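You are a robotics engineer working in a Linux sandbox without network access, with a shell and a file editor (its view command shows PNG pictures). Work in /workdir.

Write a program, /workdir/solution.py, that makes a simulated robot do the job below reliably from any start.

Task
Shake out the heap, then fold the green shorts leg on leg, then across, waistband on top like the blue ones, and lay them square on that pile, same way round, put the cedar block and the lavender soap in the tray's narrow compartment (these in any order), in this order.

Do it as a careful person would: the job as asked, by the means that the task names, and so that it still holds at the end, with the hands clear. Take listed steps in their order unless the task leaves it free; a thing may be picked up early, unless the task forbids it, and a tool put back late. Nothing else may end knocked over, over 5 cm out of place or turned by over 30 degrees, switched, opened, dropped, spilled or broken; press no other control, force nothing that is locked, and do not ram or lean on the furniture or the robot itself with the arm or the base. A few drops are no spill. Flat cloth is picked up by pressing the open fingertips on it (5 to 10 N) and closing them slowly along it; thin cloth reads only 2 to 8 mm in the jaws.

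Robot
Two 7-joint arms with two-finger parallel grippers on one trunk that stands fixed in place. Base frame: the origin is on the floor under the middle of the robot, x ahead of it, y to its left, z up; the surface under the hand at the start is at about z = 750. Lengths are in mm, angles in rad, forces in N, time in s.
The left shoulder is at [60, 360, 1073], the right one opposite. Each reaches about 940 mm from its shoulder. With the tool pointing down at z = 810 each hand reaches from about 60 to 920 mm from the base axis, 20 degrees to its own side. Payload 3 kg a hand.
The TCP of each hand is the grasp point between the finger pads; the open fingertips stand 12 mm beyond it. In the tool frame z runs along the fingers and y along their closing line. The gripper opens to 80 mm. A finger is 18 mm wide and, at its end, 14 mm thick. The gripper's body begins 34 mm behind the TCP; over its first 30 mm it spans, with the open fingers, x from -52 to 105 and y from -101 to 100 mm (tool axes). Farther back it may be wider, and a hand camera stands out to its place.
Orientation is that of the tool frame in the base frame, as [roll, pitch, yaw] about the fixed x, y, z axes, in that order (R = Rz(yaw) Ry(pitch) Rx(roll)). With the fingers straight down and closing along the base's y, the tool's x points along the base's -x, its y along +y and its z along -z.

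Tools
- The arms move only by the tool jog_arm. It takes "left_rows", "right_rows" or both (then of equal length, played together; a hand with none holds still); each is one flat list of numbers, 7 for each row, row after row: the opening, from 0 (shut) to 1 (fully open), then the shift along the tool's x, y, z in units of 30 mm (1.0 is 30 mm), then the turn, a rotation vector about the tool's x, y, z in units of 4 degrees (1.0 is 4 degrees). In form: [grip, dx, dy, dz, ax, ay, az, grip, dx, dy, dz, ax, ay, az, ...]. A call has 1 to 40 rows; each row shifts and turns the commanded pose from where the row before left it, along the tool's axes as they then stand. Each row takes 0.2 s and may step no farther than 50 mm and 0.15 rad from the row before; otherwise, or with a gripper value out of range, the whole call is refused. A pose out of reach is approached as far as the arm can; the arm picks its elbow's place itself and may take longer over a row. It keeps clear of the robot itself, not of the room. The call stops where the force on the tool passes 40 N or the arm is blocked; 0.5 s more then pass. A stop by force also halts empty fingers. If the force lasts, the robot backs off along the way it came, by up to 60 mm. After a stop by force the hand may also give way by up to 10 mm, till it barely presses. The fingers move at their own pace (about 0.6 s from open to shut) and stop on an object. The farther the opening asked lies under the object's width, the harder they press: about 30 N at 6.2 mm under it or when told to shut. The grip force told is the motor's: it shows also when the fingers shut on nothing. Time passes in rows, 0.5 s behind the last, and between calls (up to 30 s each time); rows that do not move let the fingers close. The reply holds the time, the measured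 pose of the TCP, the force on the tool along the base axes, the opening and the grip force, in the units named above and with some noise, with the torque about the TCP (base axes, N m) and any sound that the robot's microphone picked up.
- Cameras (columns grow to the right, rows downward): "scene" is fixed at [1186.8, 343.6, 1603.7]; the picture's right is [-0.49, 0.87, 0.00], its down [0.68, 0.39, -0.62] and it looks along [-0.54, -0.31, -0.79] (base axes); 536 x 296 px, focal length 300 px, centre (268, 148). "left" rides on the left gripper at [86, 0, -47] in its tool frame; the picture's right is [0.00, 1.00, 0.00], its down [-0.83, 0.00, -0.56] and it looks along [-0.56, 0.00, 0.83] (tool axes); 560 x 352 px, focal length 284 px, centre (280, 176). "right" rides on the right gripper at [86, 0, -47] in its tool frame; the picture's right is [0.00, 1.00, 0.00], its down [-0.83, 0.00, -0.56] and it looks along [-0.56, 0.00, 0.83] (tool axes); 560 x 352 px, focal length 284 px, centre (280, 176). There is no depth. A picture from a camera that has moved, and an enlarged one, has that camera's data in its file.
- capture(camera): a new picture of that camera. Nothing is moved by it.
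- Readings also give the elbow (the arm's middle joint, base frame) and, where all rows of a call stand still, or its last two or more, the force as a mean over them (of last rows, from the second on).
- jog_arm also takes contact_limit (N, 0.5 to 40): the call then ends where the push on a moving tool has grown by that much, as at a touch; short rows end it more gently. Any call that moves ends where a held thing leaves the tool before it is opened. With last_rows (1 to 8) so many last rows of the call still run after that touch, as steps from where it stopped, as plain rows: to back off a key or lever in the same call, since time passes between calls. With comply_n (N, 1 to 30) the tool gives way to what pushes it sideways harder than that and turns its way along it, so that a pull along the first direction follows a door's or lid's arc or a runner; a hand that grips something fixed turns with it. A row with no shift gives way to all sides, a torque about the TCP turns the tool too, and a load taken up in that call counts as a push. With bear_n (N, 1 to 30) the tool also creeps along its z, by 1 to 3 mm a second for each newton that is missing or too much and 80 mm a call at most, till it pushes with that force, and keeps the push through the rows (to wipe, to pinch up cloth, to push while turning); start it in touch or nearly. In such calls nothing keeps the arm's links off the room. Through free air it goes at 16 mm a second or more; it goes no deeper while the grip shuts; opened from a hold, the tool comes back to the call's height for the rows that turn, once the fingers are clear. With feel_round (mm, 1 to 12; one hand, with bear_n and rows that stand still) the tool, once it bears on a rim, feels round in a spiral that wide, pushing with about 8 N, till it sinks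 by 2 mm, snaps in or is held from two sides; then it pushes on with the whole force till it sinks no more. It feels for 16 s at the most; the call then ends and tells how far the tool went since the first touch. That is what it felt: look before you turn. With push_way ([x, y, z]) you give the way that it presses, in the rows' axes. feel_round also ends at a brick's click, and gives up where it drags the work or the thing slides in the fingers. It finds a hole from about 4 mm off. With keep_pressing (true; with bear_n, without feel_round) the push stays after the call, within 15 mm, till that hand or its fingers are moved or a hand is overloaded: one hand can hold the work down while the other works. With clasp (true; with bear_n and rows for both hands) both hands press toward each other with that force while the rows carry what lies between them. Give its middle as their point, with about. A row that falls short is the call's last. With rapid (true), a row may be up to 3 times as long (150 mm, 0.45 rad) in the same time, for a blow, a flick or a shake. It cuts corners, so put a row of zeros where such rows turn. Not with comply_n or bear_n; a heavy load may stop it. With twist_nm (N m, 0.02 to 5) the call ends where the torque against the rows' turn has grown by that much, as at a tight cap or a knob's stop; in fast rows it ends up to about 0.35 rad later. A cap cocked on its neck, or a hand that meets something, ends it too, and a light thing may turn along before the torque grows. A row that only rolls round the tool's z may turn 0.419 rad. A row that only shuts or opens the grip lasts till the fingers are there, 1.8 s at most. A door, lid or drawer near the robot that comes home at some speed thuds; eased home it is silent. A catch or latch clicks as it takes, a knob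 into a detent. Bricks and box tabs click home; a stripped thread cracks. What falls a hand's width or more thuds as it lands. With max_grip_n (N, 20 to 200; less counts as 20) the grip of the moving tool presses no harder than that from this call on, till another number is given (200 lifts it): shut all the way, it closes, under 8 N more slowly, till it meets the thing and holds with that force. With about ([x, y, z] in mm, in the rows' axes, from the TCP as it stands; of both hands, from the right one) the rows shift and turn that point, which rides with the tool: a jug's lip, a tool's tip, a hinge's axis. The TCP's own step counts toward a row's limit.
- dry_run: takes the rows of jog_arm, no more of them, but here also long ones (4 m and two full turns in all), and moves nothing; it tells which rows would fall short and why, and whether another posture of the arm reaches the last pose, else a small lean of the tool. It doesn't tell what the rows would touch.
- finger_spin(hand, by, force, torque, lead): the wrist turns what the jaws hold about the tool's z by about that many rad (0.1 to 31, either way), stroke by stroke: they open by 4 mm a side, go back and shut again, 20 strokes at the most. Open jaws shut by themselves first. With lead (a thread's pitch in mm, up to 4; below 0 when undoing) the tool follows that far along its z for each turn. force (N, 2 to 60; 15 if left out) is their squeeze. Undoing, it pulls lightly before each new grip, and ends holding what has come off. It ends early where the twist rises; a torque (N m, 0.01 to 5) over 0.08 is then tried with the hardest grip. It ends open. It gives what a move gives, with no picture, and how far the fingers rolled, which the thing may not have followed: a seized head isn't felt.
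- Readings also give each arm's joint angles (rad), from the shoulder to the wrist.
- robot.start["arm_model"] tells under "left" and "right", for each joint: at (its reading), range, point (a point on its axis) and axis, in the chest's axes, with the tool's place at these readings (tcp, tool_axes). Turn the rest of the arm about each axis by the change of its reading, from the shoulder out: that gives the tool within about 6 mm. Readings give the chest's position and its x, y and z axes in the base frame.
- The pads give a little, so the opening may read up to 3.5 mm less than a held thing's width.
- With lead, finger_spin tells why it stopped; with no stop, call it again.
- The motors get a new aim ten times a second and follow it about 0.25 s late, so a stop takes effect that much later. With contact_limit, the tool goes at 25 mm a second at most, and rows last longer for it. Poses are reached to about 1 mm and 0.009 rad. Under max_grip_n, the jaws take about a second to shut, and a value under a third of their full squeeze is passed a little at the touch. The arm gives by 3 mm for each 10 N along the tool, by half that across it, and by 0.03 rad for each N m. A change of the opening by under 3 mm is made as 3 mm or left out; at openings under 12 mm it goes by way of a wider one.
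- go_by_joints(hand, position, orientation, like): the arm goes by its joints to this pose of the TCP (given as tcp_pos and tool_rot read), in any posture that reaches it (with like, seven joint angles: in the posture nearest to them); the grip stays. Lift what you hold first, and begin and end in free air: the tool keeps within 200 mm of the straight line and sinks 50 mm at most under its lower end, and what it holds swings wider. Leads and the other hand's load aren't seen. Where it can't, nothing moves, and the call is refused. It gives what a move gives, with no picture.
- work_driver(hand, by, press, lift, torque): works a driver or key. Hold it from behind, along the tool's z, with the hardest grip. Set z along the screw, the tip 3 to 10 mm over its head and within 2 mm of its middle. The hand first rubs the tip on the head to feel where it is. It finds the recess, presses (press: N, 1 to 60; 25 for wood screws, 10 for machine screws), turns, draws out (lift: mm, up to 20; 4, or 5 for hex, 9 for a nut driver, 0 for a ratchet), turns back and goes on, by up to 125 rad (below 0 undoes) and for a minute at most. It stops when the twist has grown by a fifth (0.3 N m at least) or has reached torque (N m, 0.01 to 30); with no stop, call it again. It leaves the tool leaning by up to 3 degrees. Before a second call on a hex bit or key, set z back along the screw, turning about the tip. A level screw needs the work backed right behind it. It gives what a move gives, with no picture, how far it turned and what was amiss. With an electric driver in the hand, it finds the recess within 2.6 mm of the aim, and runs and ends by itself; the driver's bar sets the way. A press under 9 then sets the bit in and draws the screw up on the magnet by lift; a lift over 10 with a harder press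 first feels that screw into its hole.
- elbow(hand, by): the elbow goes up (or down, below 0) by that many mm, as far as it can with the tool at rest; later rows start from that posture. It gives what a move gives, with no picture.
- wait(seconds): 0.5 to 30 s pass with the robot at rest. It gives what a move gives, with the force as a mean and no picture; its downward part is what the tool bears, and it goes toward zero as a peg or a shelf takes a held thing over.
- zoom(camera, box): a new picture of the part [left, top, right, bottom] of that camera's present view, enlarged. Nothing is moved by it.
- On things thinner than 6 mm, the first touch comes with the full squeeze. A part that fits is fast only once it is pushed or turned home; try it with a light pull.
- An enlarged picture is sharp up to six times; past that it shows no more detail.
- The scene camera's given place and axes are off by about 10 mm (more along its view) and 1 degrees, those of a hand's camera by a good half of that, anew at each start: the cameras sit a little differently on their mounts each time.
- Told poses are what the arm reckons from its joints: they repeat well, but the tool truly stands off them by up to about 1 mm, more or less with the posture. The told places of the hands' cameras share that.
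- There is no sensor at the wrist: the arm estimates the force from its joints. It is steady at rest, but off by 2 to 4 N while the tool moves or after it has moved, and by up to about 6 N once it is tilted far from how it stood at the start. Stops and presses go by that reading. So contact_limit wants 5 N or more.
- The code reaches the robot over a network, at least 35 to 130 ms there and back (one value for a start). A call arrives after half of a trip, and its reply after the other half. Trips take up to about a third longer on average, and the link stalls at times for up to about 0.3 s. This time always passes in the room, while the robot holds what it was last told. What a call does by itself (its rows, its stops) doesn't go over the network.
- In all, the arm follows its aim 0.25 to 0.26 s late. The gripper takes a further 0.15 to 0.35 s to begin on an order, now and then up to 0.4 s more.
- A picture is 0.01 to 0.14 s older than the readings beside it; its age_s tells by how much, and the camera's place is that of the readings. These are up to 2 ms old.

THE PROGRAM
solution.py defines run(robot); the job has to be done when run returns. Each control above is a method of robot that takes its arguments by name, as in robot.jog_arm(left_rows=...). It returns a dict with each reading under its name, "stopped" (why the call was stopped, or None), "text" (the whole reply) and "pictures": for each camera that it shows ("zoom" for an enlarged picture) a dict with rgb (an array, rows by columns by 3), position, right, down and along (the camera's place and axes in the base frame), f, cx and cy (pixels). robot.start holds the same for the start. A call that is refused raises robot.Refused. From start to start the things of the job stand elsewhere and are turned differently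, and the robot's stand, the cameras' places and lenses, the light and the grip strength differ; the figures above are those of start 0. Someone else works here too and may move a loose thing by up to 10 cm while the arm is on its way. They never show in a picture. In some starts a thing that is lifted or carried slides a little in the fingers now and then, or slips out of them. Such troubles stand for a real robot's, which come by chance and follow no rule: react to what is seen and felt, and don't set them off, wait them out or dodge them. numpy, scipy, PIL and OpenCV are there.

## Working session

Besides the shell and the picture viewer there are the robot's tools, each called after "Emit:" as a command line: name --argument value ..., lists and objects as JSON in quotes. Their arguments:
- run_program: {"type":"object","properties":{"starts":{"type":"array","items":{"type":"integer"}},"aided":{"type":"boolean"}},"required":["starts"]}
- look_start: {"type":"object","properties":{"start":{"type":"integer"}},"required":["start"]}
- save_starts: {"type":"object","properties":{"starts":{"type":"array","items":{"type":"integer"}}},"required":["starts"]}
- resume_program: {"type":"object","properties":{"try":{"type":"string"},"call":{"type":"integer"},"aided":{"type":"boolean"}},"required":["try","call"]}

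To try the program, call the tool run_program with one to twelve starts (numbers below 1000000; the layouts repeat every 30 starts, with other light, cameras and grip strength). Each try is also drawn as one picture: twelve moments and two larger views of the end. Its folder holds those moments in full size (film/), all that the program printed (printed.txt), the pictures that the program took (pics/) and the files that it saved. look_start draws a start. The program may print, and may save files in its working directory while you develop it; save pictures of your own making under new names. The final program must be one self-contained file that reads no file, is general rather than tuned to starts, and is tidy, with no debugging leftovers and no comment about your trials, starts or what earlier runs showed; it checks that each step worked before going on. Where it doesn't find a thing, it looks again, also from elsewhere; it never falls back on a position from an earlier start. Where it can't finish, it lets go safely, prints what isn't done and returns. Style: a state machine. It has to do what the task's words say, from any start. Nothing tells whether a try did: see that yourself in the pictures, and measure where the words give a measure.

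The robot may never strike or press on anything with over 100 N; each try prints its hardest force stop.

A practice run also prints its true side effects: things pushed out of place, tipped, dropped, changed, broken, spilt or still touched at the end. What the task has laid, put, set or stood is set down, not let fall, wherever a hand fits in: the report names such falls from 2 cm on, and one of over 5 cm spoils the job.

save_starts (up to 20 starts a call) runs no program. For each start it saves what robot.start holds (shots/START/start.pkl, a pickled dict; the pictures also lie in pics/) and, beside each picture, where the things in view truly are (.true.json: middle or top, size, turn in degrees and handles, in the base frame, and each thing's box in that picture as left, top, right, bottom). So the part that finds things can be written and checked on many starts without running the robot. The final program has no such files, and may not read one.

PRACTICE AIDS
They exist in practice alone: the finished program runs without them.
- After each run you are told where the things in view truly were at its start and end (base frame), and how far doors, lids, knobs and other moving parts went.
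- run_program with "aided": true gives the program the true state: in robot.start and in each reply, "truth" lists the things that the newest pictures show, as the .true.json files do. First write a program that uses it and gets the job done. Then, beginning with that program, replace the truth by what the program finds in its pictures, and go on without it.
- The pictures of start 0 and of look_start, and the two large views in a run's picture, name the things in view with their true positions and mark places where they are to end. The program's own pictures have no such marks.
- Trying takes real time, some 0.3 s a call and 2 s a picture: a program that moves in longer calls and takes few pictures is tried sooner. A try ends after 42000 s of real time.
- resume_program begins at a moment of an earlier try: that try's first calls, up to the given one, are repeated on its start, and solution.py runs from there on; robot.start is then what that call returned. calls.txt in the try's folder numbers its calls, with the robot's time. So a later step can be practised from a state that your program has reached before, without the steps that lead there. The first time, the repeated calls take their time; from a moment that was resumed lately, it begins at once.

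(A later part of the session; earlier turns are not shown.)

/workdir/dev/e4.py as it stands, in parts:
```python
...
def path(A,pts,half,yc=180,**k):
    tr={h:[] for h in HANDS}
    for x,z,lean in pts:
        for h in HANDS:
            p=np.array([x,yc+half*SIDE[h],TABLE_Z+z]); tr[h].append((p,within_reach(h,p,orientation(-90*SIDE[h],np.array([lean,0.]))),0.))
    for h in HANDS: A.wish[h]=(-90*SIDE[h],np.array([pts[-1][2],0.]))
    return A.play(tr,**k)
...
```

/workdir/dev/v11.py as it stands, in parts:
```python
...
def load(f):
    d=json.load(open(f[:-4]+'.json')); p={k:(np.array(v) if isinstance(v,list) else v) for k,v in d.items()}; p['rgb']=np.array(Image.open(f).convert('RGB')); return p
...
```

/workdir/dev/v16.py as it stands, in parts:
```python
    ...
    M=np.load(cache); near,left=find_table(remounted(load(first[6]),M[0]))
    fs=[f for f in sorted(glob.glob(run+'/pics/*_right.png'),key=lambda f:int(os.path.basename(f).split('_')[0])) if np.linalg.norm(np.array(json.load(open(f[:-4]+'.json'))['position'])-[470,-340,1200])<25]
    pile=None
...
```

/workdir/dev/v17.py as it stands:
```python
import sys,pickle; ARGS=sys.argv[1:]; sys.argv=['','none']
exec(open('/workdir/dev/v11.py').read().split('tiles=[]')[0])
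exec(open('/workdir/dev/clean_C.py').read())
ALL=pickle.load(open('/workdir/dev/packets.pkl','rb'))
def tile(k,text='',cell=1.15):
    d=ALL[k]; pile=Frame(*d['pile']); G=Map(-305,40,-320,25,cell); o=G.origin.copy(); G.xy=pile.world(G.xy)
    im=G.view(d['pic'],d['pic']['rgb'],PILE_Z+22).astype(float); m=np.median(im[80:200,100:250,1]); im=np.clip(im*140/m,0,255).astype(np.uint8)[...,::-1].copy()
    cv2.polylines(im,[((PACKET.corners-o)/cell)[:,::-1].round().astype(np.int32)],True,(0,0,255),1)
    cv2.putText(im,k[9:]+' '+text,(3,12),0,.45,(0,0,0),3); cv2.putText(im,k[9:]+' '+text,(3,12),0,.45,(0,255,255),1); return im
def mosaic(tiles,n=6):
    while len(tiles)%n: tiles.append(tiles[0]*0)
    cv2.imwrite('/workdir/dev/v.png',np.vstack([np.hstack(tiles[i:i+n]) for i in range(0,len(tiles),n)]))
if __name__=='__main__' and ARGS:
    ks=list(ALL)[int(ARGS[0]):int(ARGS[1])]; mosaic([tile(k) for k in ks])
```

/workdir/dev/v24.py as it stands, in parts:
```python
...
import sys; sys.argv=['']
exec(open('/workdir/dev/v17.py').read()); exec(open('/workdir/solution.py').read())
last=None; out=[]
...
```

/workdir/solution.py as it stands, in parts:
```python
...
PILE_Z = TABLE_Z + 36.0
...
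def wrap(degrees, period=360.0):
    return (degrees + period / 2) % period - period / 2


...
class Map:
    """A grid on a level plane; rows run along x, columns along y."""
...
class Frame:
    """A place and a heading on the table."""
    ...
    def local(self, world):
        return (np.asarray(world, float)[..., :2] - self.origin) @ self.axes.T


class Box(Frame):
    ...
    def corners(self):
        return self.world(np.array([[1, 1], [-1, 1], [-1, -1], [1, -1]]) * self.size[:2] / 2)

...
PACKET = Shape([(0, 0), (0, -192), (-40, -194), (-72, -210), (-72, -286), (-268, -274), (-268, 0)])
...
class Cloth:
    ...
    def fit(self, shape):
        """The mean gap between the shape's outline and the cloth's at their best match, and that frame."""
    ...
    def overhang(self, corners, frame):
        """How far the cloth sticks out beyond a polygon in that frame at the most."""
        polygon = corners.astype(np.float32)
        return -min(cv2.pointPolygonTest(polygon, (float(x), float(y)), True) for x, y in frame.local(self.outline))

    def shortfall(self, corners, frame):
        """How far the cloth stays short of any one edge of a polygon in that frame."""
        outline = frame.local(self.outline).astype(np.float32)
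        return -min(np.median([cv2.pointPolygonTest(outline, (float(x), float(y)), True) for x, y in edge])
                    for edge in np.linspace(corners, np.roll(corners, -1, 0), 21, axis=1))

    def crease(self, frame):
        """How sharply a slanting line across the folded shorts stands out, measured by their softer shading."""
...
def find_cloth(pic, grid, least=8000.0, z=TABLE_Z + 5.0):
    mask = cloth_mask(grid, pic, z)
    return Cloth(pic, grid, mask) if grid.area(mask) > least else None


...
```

Emit:
run_program --starts '[303,305,306,307,310,312,316,324,326,329]' --aided false

```text
start 303: the program ran to its end; ended at 1090 s after 470 calls; force stops 0; side effects: none; picture: runs/042_start303/film.png
truly, at the start (base frame, mm): green shorts middle [584.0, 103.0, 781.0], its own corners (two of the hem, then the upper outer ends) [[630.0, 62.0, 751.0], [610.0, 169.0, 751.0], [600.0, 181.0, 783.0], [690.0, 105.0, 752.0]], the middle of its top edge [550.0, 183.0, 807.0], 22% lying open; cedar block middle [792.0, -179.0, 761.0], turned -70.0 degrees; tray's narrow compartment top [550.0, -181.0, 756.0], turned -90.0 degrees; lavender soap middle [797.0, -331.0, 762.0], turned -102.0 degrees; folded blue shorts middle [551.0, -395.0, 780.0], turned -89.0 degrees; pine linen tray middle [550.0, -350.0, 762.0], turned -90.0 degrees; folded blue shorts middle [535.0, -407.0, 764.0], turned -91.0 degrees
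truly, at the end (base frame, mm): green shorts middle [537.0, -369.0, 801.0], its own corners (two of the hem, then the upper outer ends) [[583.0, -520.0, 790.0], [610.0, -510.0, 800.0], [683.0, -408.0, 789.0], [685.0, -428.0, 803.0]], the middle of its top edge [684.0, -269.0, 811.0], 28% lying open; cedar block middle [506.0, -177.0, 767.0], turned -90.0 degrees; tray's narrow compartment top [550.0, -181.0, 756.0], turned -90.0 degrees; lavender soap middle [626.0, -178.0, 768.0], turned -90.0 degrees; folded blue shorts middle [551.0, -395.0, 780.0], turned -89.0 degrees; folded blue shorts middle [535.0, -407.0, 764.0], turned -91.0 degrees; pine linen tray middle [550.0, -350.0, 762.0], turned -90.0 degrees
The job is done.

start 305: the program ran to its end; ended at 696 s after 316 calls; force stops 2, the hardest at 40 N; side effects: none; picture: runs/042_start305/film.png
truly, at the start (base frame, mm): green shorts middle [576.0, 117.0, 781.0], its own corners (two of the hem, then the upper outer ends) [[530.0, 158.0, 751.0], [550.0, 50.0, 751.0], [561.0, 39.0, 783.0], [470.0, 115.0, 752.0]], the middle of its top edge [610.0, 37.0, 807.0], 22% lying open; cedar block middle [791.0, -153.0, 761.0], turned -86.0 degrees; tray's narrow compartment top [546.0, -189.0, 756.0], turned -89.0 degrees; lavender soap middle [770.0, -306.0, 762.0], turned -72.0 degrees; folded blue shorts middle [549.0, -402.0, 780.0], turned -89.0 degrees; pine linen tray middle [547.0, -358.0, 762.0], turned -89.0 degrees; folded blue shorts middle [533.0, -414.0, 764.0], turned -90.0 degrees
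truly, at the end (base frame, mm): green shorts middle [532.0, -383.0, 800.0], its own corners (two of the hem, then the upper outer ends) [[557.0, -526.0, 789.0], [615.0, -505.0, 815.0], [684.0, -433.0, 790.0], [682.0, -440.0, 825.0]], the middle of its top edge [684.0, -271.0, 811.0], 29% lying open; cedar block middle [500.0, -191.0, 767.0], turned 91.0 degrees; tray's narrow compartment top [546.0, -189.0, 756.0], turned -89.0 degrees; lavender soap middle [621.0, -177.0, 768.0], turned 1.0 degrees; folded blue shorts middle [549.0, -402.0, 780.0], turned -89.0 degrees; folded blue shorts middle [533.0, -414.0, 764.0], turned -90.0 degrees; pine linen tray middle [547.0, -358.0, 762.0], turned -89.0 degrees
The job is done.

start 306: the program ran to its end; ended at 4204 s after 1765 calls; force stops 2, the hardest at 40 N; side effects: none; picture: runs/042_start306/film.png
truly, at the start (base frame, mm): green shorts middle [586.0, 105.0, 781.0], its own corners (two of the hem, then the upper outer ends) [[633.0, 90.0, 751.0], [623.0, 212.0, 751.0], [514.0, 225.0, 755.0], [488.0, 66.0, 752.0]], the middle of its top edge [561.0, 175.0, 751.0], 19% lying open; cedar block middle [767.0, -153.0, 761.0], turned -82.0 degrees; tray's narrow compartment top [550.0, -181.0, 756.0], turned -90.0 degrees; lavender soap middle [800.0, -298.0, 762.0], turned -70.0 degrees; folded blue shorts middle [551.0, -395.0, 780.0], turned -89.0 degrees; pine linen tray middle [550.0, -350.0, 762.0], turned -90.0 degrees; folded blue shorts middle [535.0, -407.0, 764.0], turned -91.0 degrees
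truly, at the end (base frame, mm): green shorts middle [611.0, 182.0, 758.0], its own corners (two of the hem, then the upper outer ends) [[385.0, -48.0, 755.0], [377.0, 413.0, 761.0], [827.0, 330.0, 781.0], [838.0, 53.0, 761.0]], the middle of its top edge [811.0, 178.0, 781.0], 70% lying open; cedar block middle [767.0, -153.0, 761.0], turned -82.0 degrees; tray's narrow compartment top [550.0, -181.0, 756.0], turned -90.0 degrees; lavender soap middle [800.0, -298.0, 762.0], turned -70.0 degrees; folded blue shorts middle [551.0, -395.0, 780.0], turned -89.0 degrees; folded blue shorts middle [534.0, -407.0, 764.0], turned -91.0 degrees; pine linen tray middle [550.0, -350.0, 762.0], turned -90.0 degrees
Not done: fold the green shorts and lay them square on the pile; put the cedar block in the narrow compartment; put the lavender soap in the narrow compartment.

start 307: the program ran to its end; ended at 1661 s after 729 calls; force stops 1, the hardest at 41 N; side effects: none; picture: runs/042_start307/film.png
truly, at the start (base frame, mm): green shorts middle [584.0, 103.0, 781.0], its own corners (two of the hem, then the upper outer ends) [[630.0, 62.0, 751.0], [610.0, 169.0, 751.0], [600.0, 181.0, 783.0], [690.0, 105.0, 752.0]], the middle of its top edge [550.0, 183.0, 807.0], 22% lying open; cedar block middle [783.0, -171.0, 761.0], turned -120.0 degrees; tray's narrow compartment top [550.0, -181.0, 756.0], turned -90.0 degrees; lavender soap middle [773.0, -325.0, 762.0], turned -90.0 degrees; folded blue shorts middle [551.0, -395.0, 780.0], turned -89.0 degrees; pine linen tray middle [550.0, -350.0, 762.0], turned -90.0 degrees; folded blue shorts middle [535.0, -407.0, 764.0], turned -91.0 degrees
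truly, at the end (base frame, mm): green shorts middle [537.0, -365.0, 800.0], its own corners (two of the hem, then the upper outer ends) [[576.0, -500.0, 789.0], [594.0, -516.0, 802.0], [703.0, -389.0, 796.0], [679.0, -429.0, 793.0]], the middle of its top edge [681.0, -281.0, 821.0], 29% lying open; cedar block middle [507.0, -177.0, 767.0], turned -89.0 degrees; tray's narrow compartment top [550.0, -181.0, 756.0], turned -90.0 degrees; lavender soap middle [625.0, -173.0, 768.0], turned 0.0 degrees; folded blue shorts middle [551.0, -395.0, 780.0], turned -89.0 degrees; folded blue shorts middle [534.0, -407.0, 764.0], turned -91.0 degrees; pine linen tray middle [550.0, -350.0, 762.0], turned -90.0 degrees
The job is done.

start 310: the program ran to its end; ended at 264 s after 128 calls; force stops 0; side effects: none; picture: runs/042_start310/film.png
truly, at the start (base frame, mm): green shorts middle [576.0, 117.0, 781.0], its own corners (two of the hem, then the upper outer ends) [[530.0, 158.0, 751.0], [550.0, 50.0, 751.0], [561.0, 39.0, 783.0], [470.0, 115.0, 752.0]], the middle of its top edge [610.0, 37.0, 807.0], 22% lying open; cedar block middle [790.0, -131.0, 761.0], turned -54.0 degrees; tray's narrow compartment top [534.0, -181.0, 756.0], turned -90.0 degrees; lavender soap middle [765.0, -266.0, 762.0], turned -127.0 degrees; pine linen tray middle [534.0, -350.0, 762.0], turned -90.0 degrees; folded blue shorts middle [535.0, -395.0, 780.0], turned -89.0 degrees; folded blue shorts middle [518.0, -407.0, 764.0], turned -91.0 degrees
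truly, at the end (base frame, mm): green shorts middle [518.0, -367.0, 798.0], its own corners (two of the hem, then the upper outer ends) [[574.0, -515.0, 790.0], [581.0, -495.0, 802.0], [671.0, -407.0, 800.0], [650.0, -439.0, 800.0]], the middle of its top edge [664.0, -260.0, 819.0], 29% lying open; cedar block middle [490.0, -180.0, 767.0], turned -90.0 degrees; tray's narrow compartment top [534.0, -181.0, 756.0], turned -90.0 degrees; lavender soap middle [609.0, -180.0, 768.0], turned -90.0 degrees; folded blue shorts middle [535.0, -395.0, 780.0], turned -89.0 degrees; folded blue shorts middle [518.0, -407.0, 764.0], turned -91.0 degrees; pine linen tray middle [534.0, -350.0, 762.0], turned -90.0 degrees
The job is done.

start 312: the program ran to its end; ended at 497 s after 231 calls; force stops 0; side effects: none; picture: runs/042_start312/film.png
truly, at the start (base frame, mm): green shorts middle [584.0, 103.0, 781.0], its own corners (two of the hem, then the upper outer ends) [[630.0, 62.0, 751.0], [610.0, 169.0, 751.0], [600.0, 181.0, 783.0], [690.0, 105.0, 752.0]], the middle of its top edge [550.0, 183.0, 807.0], 22% lying open; cedar block middle [765.0, -128.0, 761.0], turned -66.0 degrees; tray's narrow compartment top [534.0, -219.0, 756.0], turned -91.0 degrees; lavender soap middle [777.0, -263.0, 762.0], turned -77.0 degrees; folded blue shorts middle [534.0, -433.0, 780.0], turned -90.0 degrees; pine linen tray middle [533.0, -388.0, 762.0], turned -91.0 degrees; folded blue shorts middle [517.0, -445.0, 764.0], turned -91.0 degrees
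truly, at the end (base frame, mm): green shorts middle [506.0, -401.0, 803.0], its own corners (two of the hem, then the upper outer ends) [[545.0, -536.0, 800.0], [587.0, -521.0, 801.0], [614.0, -454.0, 790.0], [656.0, -464.0, 795.0]], the middle of its top edge [651.0, -284.0, 802.0], 27% lying open; cedar block middle [491.0, -219.0, 767.0], turned -90.0 degrees; tray's narrow compartment top [534.0, -219.0, 756.0], turned -91.0 degrees; lavender soap middle [611.0, -221.0, 768.0], turned -90.0 degrees; folded blue shorts middle [533.0, -433.0, 780.0], turned -90.0 degrees; folded blue shorts middle [517.0, -445.0, 764.0], turned -91.0 degrees; pine linen tray middle [533.0, -388.0, 762.0], turned -91.0 degrees
The job is done.

start 316: the program ran to its end; ended at 2871 s after 1192 calls; force stops 1, the hardest at 40 N; side effects: none; picture: runs/042_start316/film.png
truly, at the start (base frame, mm): green shorts middle [574.0, 115.0, 781.0], its own corners (two of the hem, then the upper outer ends) [[527.0, 129.0, 751.0], [537.0, 7.0, 751.0], [646.0, -6.0, 755.0], [672.0, 154.0, 752.0]], the middle of its top edge [599.0, 44.0, 751.0], 19% lying open; cedar block middle [772.0, -137.0, 761.0], turned -71.0 degrees; tray's narrow compartment top [550.0, -196.0, 756.0], turned -90.0 degrees; lavender soap middle [788.0, -279.0, 762.0], turned -76.0 degrees; pine linen tray middle [551.0, -365.0, 762.0], turned -90.0 degrees; folded blue shorts middle [552.0, -410.0, 780.0], turned -89.0 degrees; folded blue shorts middle [536.0, -421.0, 764.0], turned -90.0 degrees
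truly, at the end (base frame, mm): green shorts middle [535.0, -387.0, 803.0], its own corners (two of the hem, then the upper outer ends) [[605.0, -520.0, 804.0], [556.0, -522.0, 789.0], [691.0, -448.0, 797.0], [662.0, -404.0, 789.0]], the middle of its top edge [686.0, -287.0, 794.0], 28% lying open; cedar block middle [504.0, -194.0, 767.0], turned -89.0 degrees; tray's narrow compartment top [549.0, -196.0, 756.0], turned -90.0 degrees; lavender soap middle [624.0, -184.0, 768.0], turned 0.0 degrees; folded blue shorts middle [552.0, -410.0, 780.0], turned -89.0 degrees; folded blue shorts middle [536.0, -422.0, 764.0], turned -90.0 degrees; pine linen tray middle [550.0, -365.0, 762.0], turned -90.0 degrees
The job is done.

start 324: the program ran to its end; ended at 866 s after 385 calls; force stops 0; side effects: none; picture: runs/042_start324/film.png
truly, at the start (base frame, mm): green shorts middle [576.0, 117.0, 781.0], its own corners (two of the hem, then the upper outer ends) [[530.0, 158.0, 751.0], [550.0, 50.0, 751.0], [561.0, 39.0, 783.0], [470.0, 115.0, 752.0]], the middle of its top edge [610.0, 37.0, 807.0], 22% lying open; cedar block middle [771.0, -189.0, 761.0], turned -83.0 degrees; tray's narrow compartment top [541.0, -185.0, 756.0], turned -91.0 degrees; lavender soap middle [756.0, -288.0, 762.0], turned -105.0 degrees; folded blue shorts middle [538.0, -398.0, 780.0], turned -90.0 degrees; pine linen tray middle [537.0, -354.0, 762.0], turned -91.0 degrees; folded blue shorts middle [521.0, -410.0, 764.0], turned -92.0 degrees
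truly, at the end (base frame, mm): green shorts middle [517.0, -372.0, 800.0], its own corners (two of the hem, then the upper outer ends) [[592.0, -503.0, 799.0], [548.0, -512.0, 802.0], [664.0, -442.0, 810.0], [661.0, -436.0, 790.0]], the middle of its top edge [677.0, -274.0, 797.0], 28% lying open; cedar block middle [493.0, -178.0, 767.0], turned -91.0 degrees; tray's narrow compartment top [541.0, -185.0, 756.0], turned -91.0 degrees; lavender soap middle [615.0, -171.0, 768.0], turned 179.0 degrees; folded blue shorts middle [537.0, -398.0, 780.0], turned -90.0 degrees; folded blue shorts middle [521.0, -410.0, 764.0], turned -92.0 degrees; pine linen tray middle [537.0, -354.0, 762.0], turned -91.0 degrees
The job is done.

start 326: the program ran to its end; ended at 250 s after 122 calls; force stops 0; side effects: none; picture: runs/042_start326/film.png
truly, at the start (base frame, mm): green shorts middle [586.0, 105.0, 781.0], its own corners (two of the hem, then the upper outer ends) [[633.0, 90.0, 751.0], [623.0, 212.0, 751.0], [514.0, 225.0, 755.0], [488.0, 66.0, 752.0]], the middle of its top edge [561.0, 175.0, 751.0], 19% lying open; cedar block middle [788.0, -191.0, 761.0], turned -90.0 degrees; tray's narrow compartment top [554.0, -197.0, 756.0], turned -90.0 degrees; lavender soap middle [782.0, -293.0, 762.0], turned -101.0 degrees; folded blue shorts middle [555.0, -411.0, 780.0], turned -89.0 degrees; folded blue shorts middle [539.0, -422.0, 764.0], turned -91.0 degrees; pine linen tray middle [554.0, -366.0, 762.0], turned -90.0 degrees
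truly, at the end (base frame, mm): green shorts middle [524.0, -383.0, 804.0], its own corners (two of the hem, then the upper outer ends) [[571.0, -527.0, 789.0], [597.0, -529.0, 807.0], [638.0, -422.0, 790.0], [671.0, -440.0, 795.0]], the middle of its top edge [670.0, -265.0, 811.0], 27% lying open; cedar block middle [512.0, -199.0, 767.0], turned -90.0 degrees; tray's narrow compartment top [554.0, -197.0, 756.0], turned -90.0 degrees; lavender soap middle [632.0, -188.0, 768.0], turned -180.0 degrees; folded blue shorts middle [555.0, -411.0, 780.0], turned -89.0 degrees; folded blue shorts middle [539.0, -422.0, 764.0], turned -91.0 degrees; pine linen tray middle [554.0, -366.0, 762.0], turned -90.0 degrees
The job is done.

start 329: the program ran to its end; ended at 467 s after 224 calls; force stops 0; side effects: none; picture: runs/042_start329/film.png
truly, at the start (base frame, mm): green shorts middle [584.0, 103.0, 781.0], its own corners (two of the hem, then the upper outer ends) [[630.0, 62.0, 751.0], [610.0, 169.0, 751.0], [600.0, 181.0, 783.0], [690.0, 105.0, 752.0]], the middle of its top edge [550.0, 183.0, 807.0], 22% lying open; cedar block middle [781.0, -178.0, 761.0], turned -109.0 degrees; tray's narrow compartment top [548.0, -179.0, 756.0], turned -91.0 degrees; lavender soap middle [775.0, -280.0, 762.0], turned -89.0 degrees; folded blue shorts middle [545.0, -393.0, 780.0], turned -90.0 degrees; pine linen tray middle [545.0, -348.0, 762.0], turned -91.0 degrees; folded blue shorts middle [528.0, -405.0, 764.0], turned -92.0 degrees
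truly, at the end (base frame, mm): green shorts middle [527.0, -371.0, 799.0], its own corners (two of the hem, then the upper outer ends) [[571.0, -514.0, 790.0], [607.0, -507.0, 799.0], [671.0, -416.0, 795.0], [660.0, -440.0, 797.0]], the middle of its top edge [677.0, -267.0, 818.0], 29% lying open; cedar block middle [504.0, -175.0, 767.0], turned -91.0 degrees; tray's narrow compartment top [548.0, -179.0, 756.0], turned -91.0 degrees; lavender soap middle [624.0, -169.0, 768.0], turned 179.0 degrees; folded blue shorts middle [545.0, -393.0, 780.0], turned -90.0 degrees; folded blue shorts middle [528.0, -405.0, 764.0], turned -92.0 degrees; pine linen tray middle [545.0, -348.0, 762.0], turned -91.0 degrees
The job is done.
```

```bash
cd /workdir && python3 dev/v16.py 042 && python3 - <<'E'
import sys; sys.argv=['']
exec(open('dev/v17.py').read()); exec(open('solution.py').read())
last={}
for k,d in ALL.items():
    if not k.startswith('042'): continue
    last[k[:12]]=k
    pile=Frame(*d['pile']); x,y=d['tray'][0]; c=find_cloth(d['pic'],Map(x-260,x+260,y-320,y+320,1.5),20000,PILE_Z+22)
    if c is None: print(k,'none'); continue
    l=pile.local(c.outline); lo,hi=l.min(0)-PACKET.corners.min(0),l.max(0)-PACKET.corners.max(0); g,fr=c.fit(PACKET)
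    print(k[9:],'edges',lo.round(),hi.round(),'size',(hi-lo).round(),'yaw %.1f gap %.1f area %.2f crease %.2f short %.0f hull %.1f notch %.1f'%(wrap(fr.yaw-pile.yaw),g,c.area/PACKET.area,c.crease(fr),c.shortfall(PACKET.corners,pile),c.overhang(PACKET.hull,pile),c.overhang(PACKET.corners,pile)))
mosaic([tile(k,cell=0.85) for k in ALL if k.startswith('042_start306')]+[tile(k,cell=0.85) for k in last.values() if '306_' not in k],4)
T=[]
for f in sorted(glob.glob(f'runs/042_start306/pics/*_left.png'),key=lambda f:int(os.path.basename(f).split('_')[0])):
    if json.load(open(f[:-4]+'.json'))['position'][2]>1300:
        im=cv2.resize(cv2.imread(f)[10:330,90:490],(160,128),interpolation=cv2.INTER_AREA); cv2.putText(im,os.path.basename(f).split('_')[0],(3,12),0,.45,(0,255,255),1); T.append(im)
while len(T)%11: T.append(T[0]*0)
cv2.imwrite('dev/w.png',np.vstack([np.hstack(T[i:i+11]) for i in range(0,len(T),11)]))
E
```

```text
127
303_244 edges [-20.   8.] [-10.  -5.] size [ 11. -13.] yaw -2.1 gap 4.7 area 0.95 crease 0.54 short 23 hull 20.5 notch 20.5
303_494 edges [ 5. 10.] [ 6. -0.] size [  1. -10.] yaw -0.7 gap 5.5 area 0.93 crease 0.43 short 9 hull 6.1 notch 8.9
305_119 edges [-2.  3.] [19. -2.] size [21. -5.] yaw -3.6 gap 3.8 area 0.99 crease 0.18 short 7 hull 19.3 notch 19.3
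305_325 edges [-2.  0.] [11. -5.] size [13. -5.] yaw -0.2 gap 4.0 area 1.00 crease 0.29 short 8 hull 13.3 notch 13.6
306_130 edges [0. 4.] [ 5. -0.] size [ 5. -4.] yaw -1.0 gap 5.9 area 0.98 crease 0.36 short 6 hull 10.0 notch 27.5
306_347 edges [-2. 14.] [5. 3.] size [  6. -12.] yaw -0.9 gap 7.7 area 0.95 crease 0.30 short 15 hull 5.0 notch 27.5
306_530 edges [-6. 20.] [-1.  3.] size [  5. -18.] yaw -2.0 gap 8.0 area 0.89 crease 0.40 short 26 hull 6.0 notch 6.0
306_654 edges [-0.  4.] [-3. -1.] size [-2. -6.] yaw 0.7 gap 5.5 area 0.95 crease 0.31 short 8 hull 4.0 notch 15.0
307_144 edges [-8.  7.] [ 5. -1.] size [12. -8.] yaw -3.0 gap 6.6 area 0.97 crease 0.24 short 9 hull 7.7 notch 23.1
307_259 edges [-5. 12.] [8. 7.] size [12. -6.] yaw 0.1 gap 6.3 area 0.95 crease 0.19 short 11 hull 7.5 notch 21.0
307_481 edges [ 0. 16.] [19.  0.] size [ 19. -15.] yaw -1.7 gap 6.2 area 0.95 crease 0.43 short 17 hull 19.2 notch 19.2
307_610 edges [ 1. 10.] [14. -5.] size [ 13. -14.] yaw -2.3 gap 6.6 area 0.95 crease 0.28 short 13 hull 14.2 notch 21.3
307_763 edges [-0.  5.] [15.  3.] size [15. -2.] yaw -2.2 gap 4.1 area 0.96 crease 0.59 short 6 hull 14.8 notch 14.8
310_128 edges [-6.  5.] [ 4. -1.] size [10. -6.] yaw -0.1 gap 3.6 area 0.99 crease 0.22 short 6 hull 5.6 notch 9.9
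312_129 edges [-13.   9.] [-20.   4.] size [-8. -5.] yaw -0.9 gap 7.3 area 0.90 crease 0.15 short 26 hull 12.7 notch 12.7
312_231 edges [-2. 15.] [-6.  4.] size [ -4. -10.] yaw 0.6 gap 6.3 area 0.92 crease 0.32 short 14 hull 4.3 notch 4.3
316_252 edges [1. 0.] [36. 37.] size [35. 36.] yaw 1.5 gap 9.0 area 1.06 crease 0.48 short 16 hull 37.0 notch 37.0
316_590 edges [-8. 11.] [16. -2.] size [ 23. -13.] yaw -5.7 gap 6.9 area 0.92 crease 0.80 short 25 hull 15.5 notch 15.5
316_726 edges [-18.  16.] [-9.  8.] size [10. -7.] yaw -0.4 gap 6.4 area 0.93 crease 0.25 short 33 hull 18.5 notch 18.5
316_935 edges [-0. -1.] [-6.  8.] size [-6.  9.] yaw 5.7 gap 9.4 area 0.89 crease 0.22 short 25 hull 8.5 notch 8.5
316_1028 edges [-22. -10.] [-15.  -4.] size [6. 6.] yaw -0.3 gap 6.2 area 0.95 crease 0.33 short 29 hull 21.5 notch 21.5
316_1122 edges [-30.   6.] [-15.  17.] size [16. 11.] yaw 5.6 gap 4.5 area 0.97 crease 0.63 short 21 hull 30.5 notch 30.5
316_1225 edges [  4. -10.] [ 2. -2.] size [-2.  8.] yaw 0.8 gap 5.3 area 0.95 crease 0.24 short 10 hull 13.7 notch 13.7
324_131 edges [-2.  2.] [11. -3.] size [13. -6.] yaw -3.8 gap 6.0 area 0.96 crease 0.32 short 13 hull 10.8 notch 22.4
324_361 edges [-6. 13.] [8. 1.] size [ 14. -12.] yaw -1.8 gap 6.6 area 0.94 crease 0.36 short 13 hull 8.2 notch 8.2
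326_122 edges [-10.  -1.] [-12.   3.] size [-2.  4.] yaw 0.9 gap 4.8 area 0.95 crease 0.36 short 16 hull 11.2 notch 11.2
329_232 edges [-2. -1.] [ 4. -5.] size [ 6. -4.] yaw -0.7 gap 4.9 area 0.95 crease 0.38 short 9 hull 4.4 notch 12.1
```

View /workdir/dev/v.png

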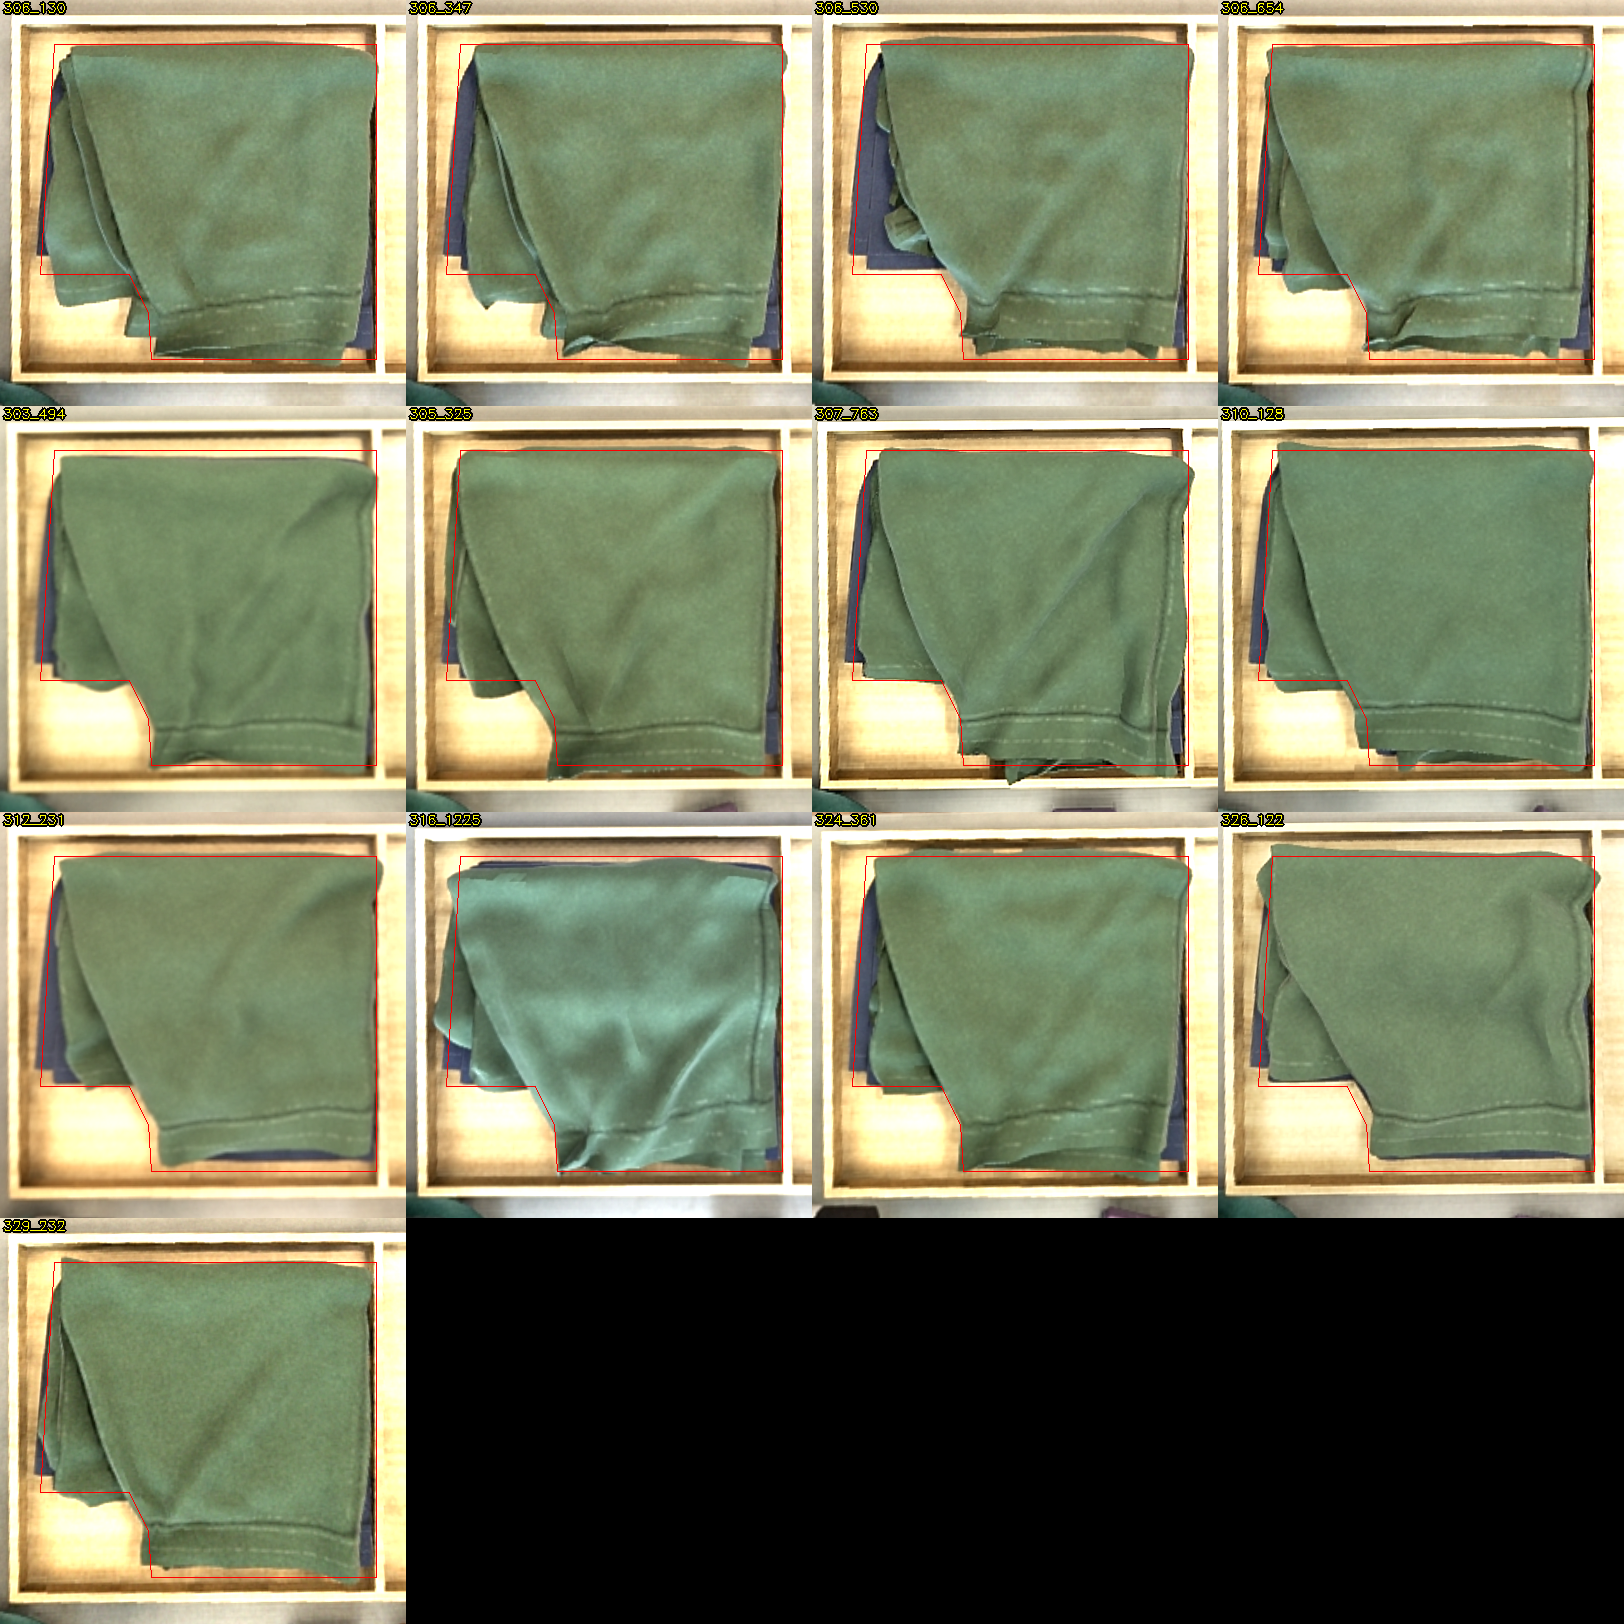

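View /workdir/dev/w.png

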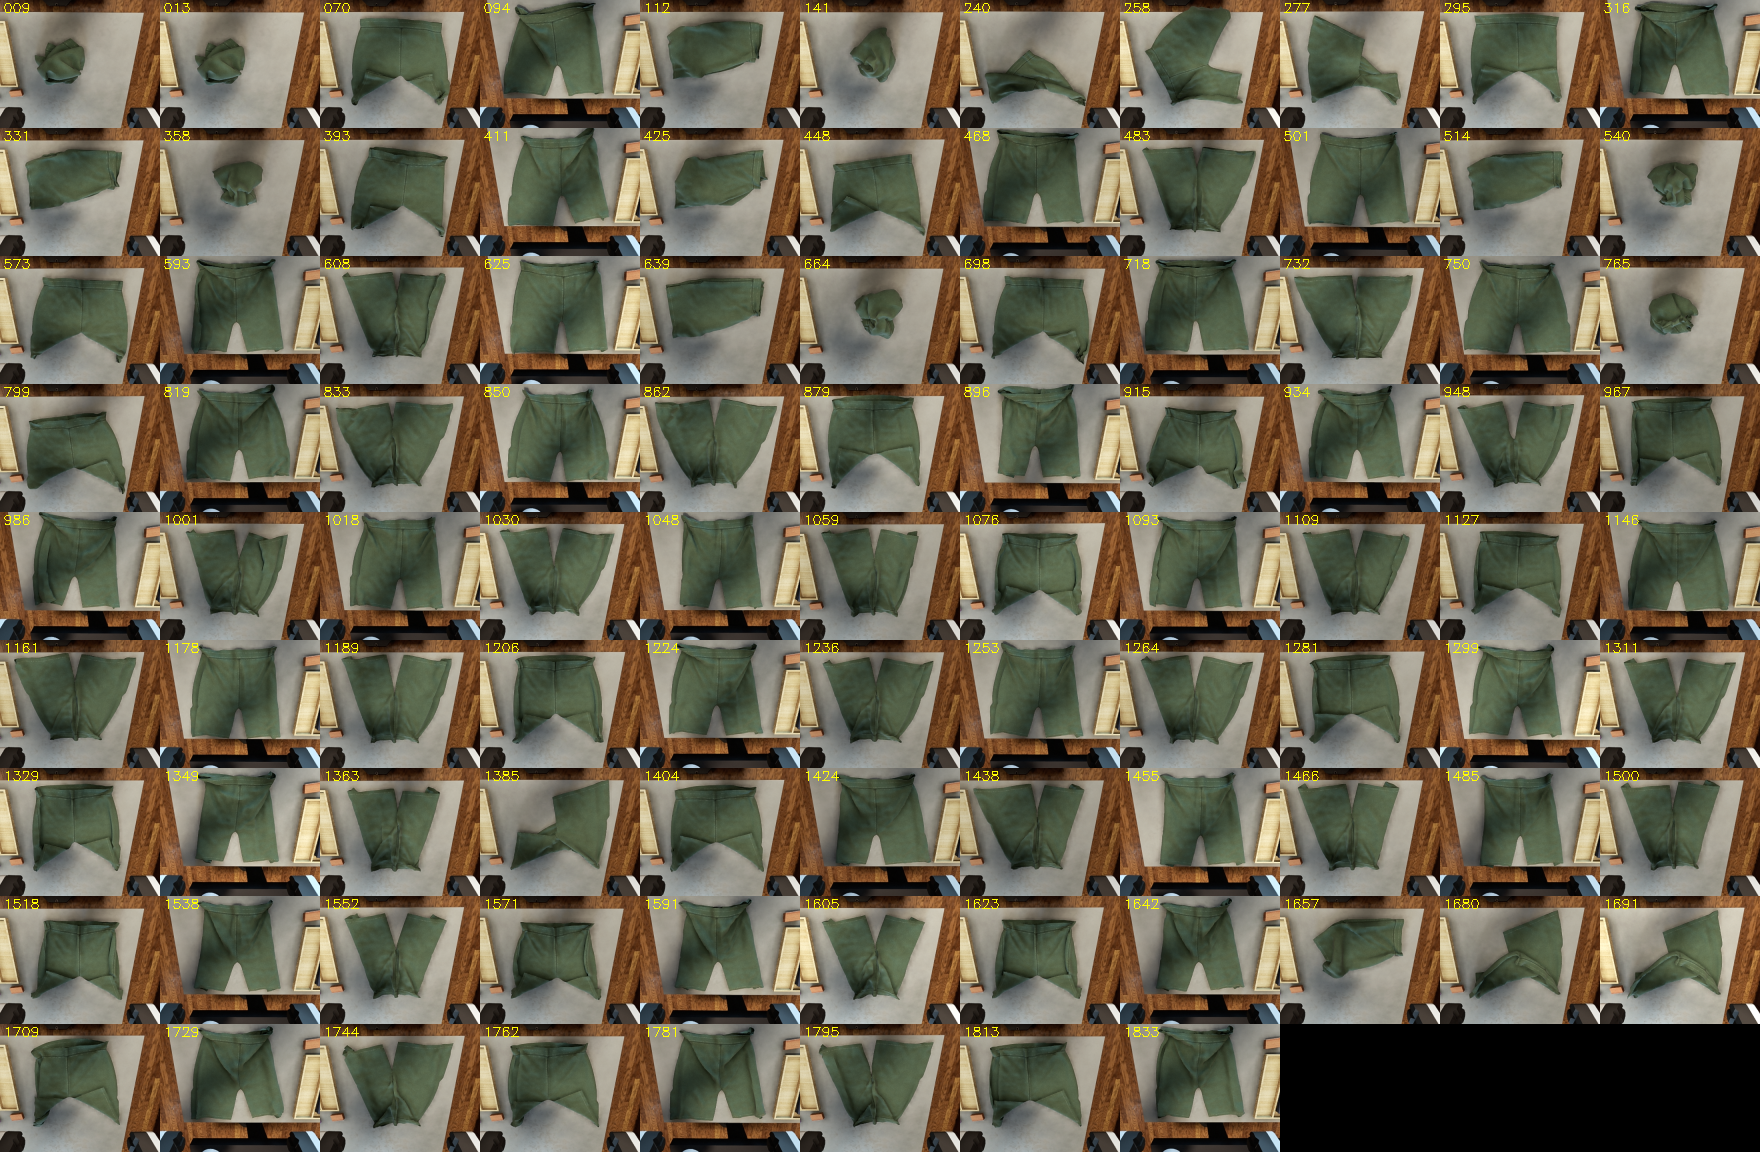

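```bash
cd /workdir && cmp solution.py runs/042_start303/solution.py && echo "same as tried"; grep -n -E "open\(|imwrite|pickle|truth|print\(" solution.py; python3 - <<'E'
import glob,os,json,cv2,numpy as np
num=lambda f:int(os.path.basename(f).split('_')[0])
T=[]
for r in sorted(glob.glob('runs/042_*')):
    im=cv2.imread(r+'/film.png')[615:945,700:1160].copy(); cv2.putText(im,r[-3:],(3,20),0,.7,(0,255,255),2); T.append(cv2.resize(im,(336,240),interpolation=cv2.INTER_AREA))
A=np.vstack([np.hstack(T[i:i+5]) for i in (0,5)])
T=[]
for f in sorted(glob.glob('runs/042_start324/pics/*_right.png'),key=num):
    if num(f)>361:
        im=cv2.resize(cv2.imread(f),(280,176),interpolation=cv2.INTER_AREA); cv2.putText(im,f"324 {num(f)}",(3,14),0,.5,(0,255,255),1); T.append(im)
while len(T)%6: T.append(T[0]*0)
cv2.imwrite('dev/v.png',np.vstack([A]+[np.hstack(T[i:i+6]) for i in range(0,len(T),6)]))
T=[]
for s in (303,305,307,312,316,324,329):
  for f in sorted(glob.glob(f'runs/042_start{s}/pics/*_left.png'),key=num):
    if num(f)>10 and json.load(open(f[:-4]+'.json'))['position'][2]>1300:
        im=cv2.resize(cv2.imread(f)[10:330,90:490],(120,96),interpolation=cv2.INTER_AREA); cv2.putText(im,f"{s} {num(f)}",(3,11),0,.4,(0,255,255),1); T.append(im)
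while len(T)%15: T.append(T[0]*0)
cv2.imwrite('dev/w.png',np.vstack([np.hstack(T[i:i+15]) for i in range(0,len(T),15)]))
E
```

```text
same as tried
927:        print("Not done: " + "; ".join(undone) + "." if undone else "The job is done.")
```

View /workdir/dev/v.png

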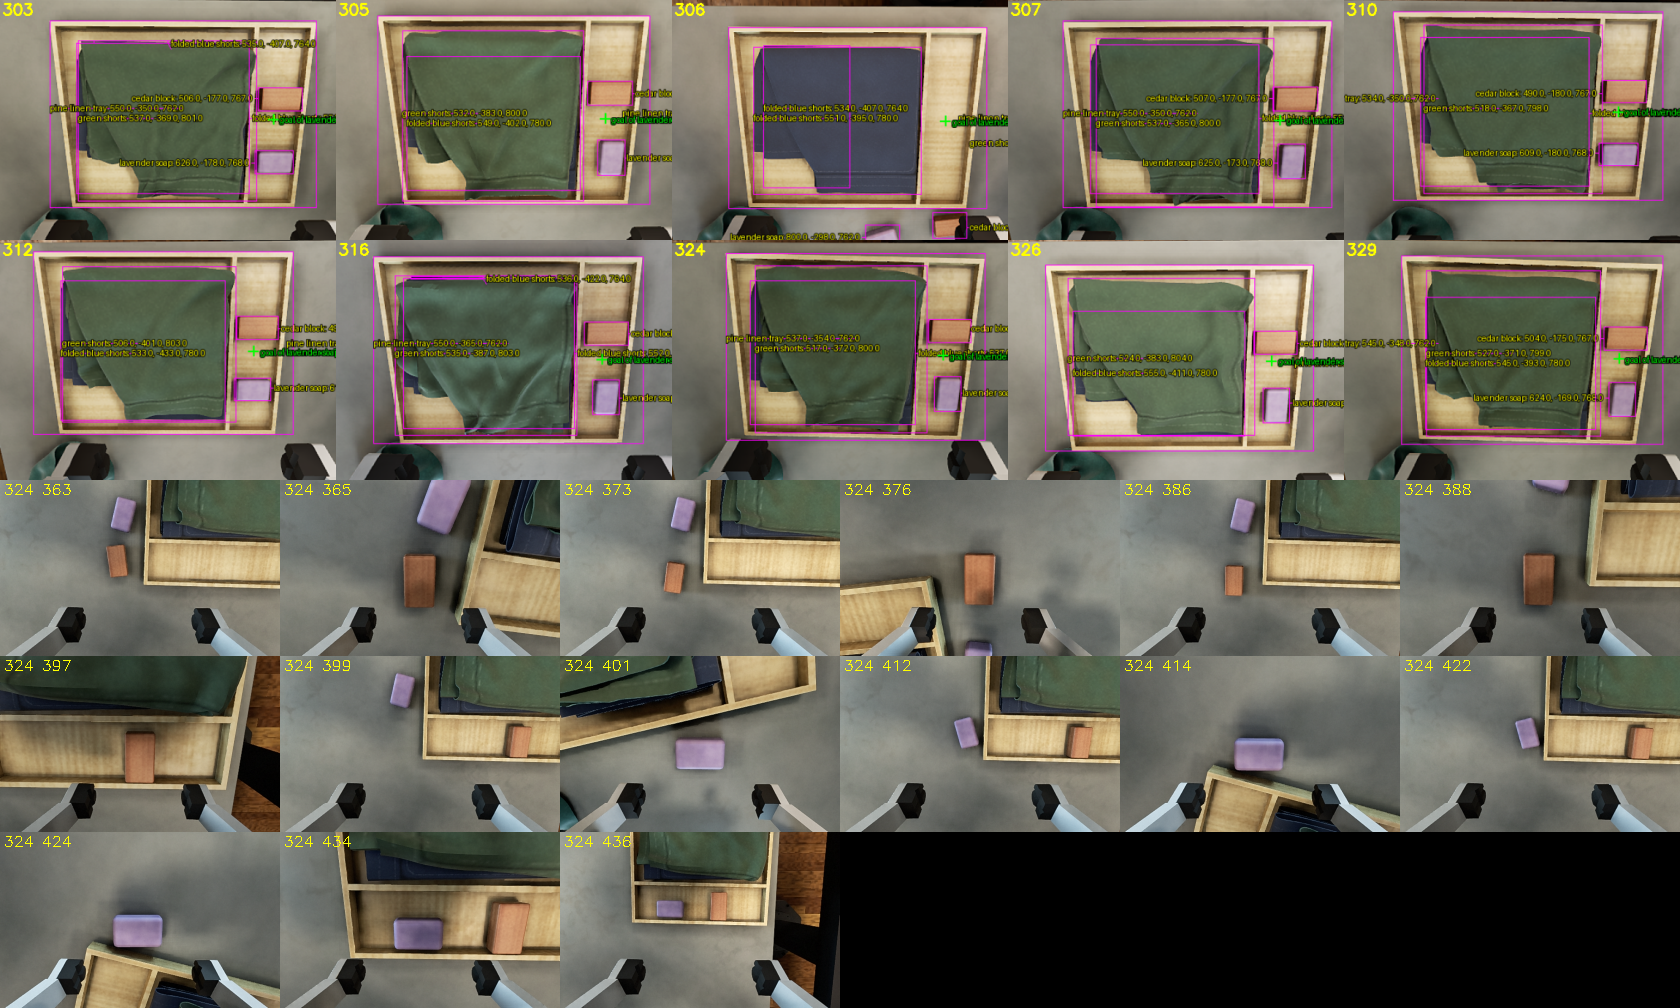

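View /workdir/dev/w.png

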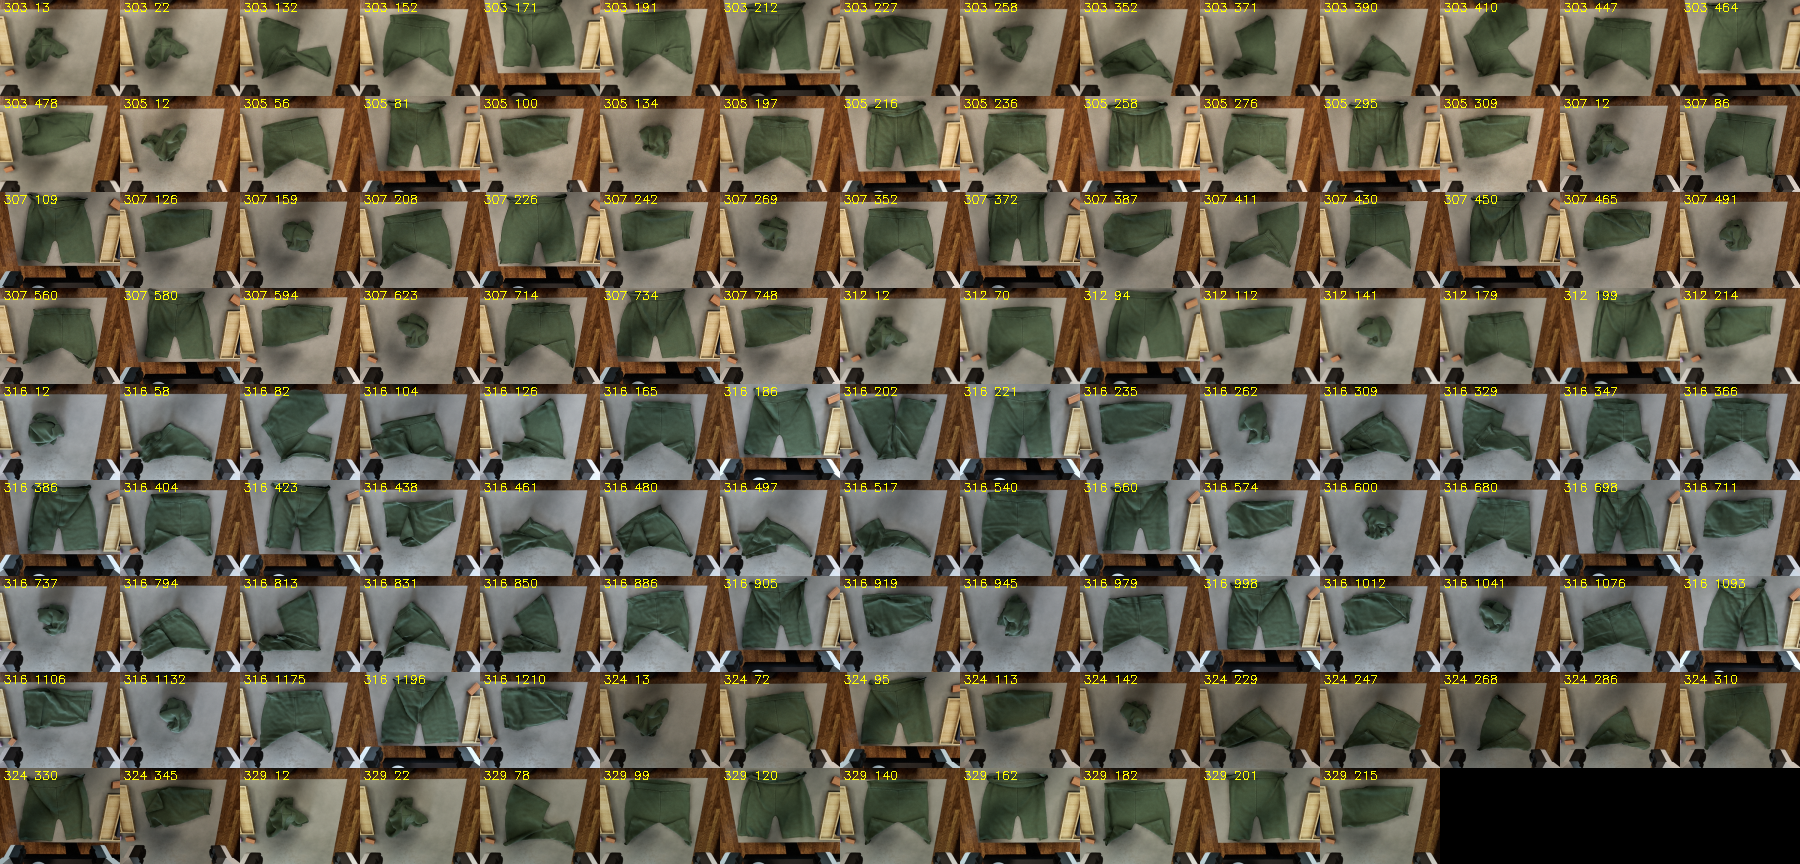

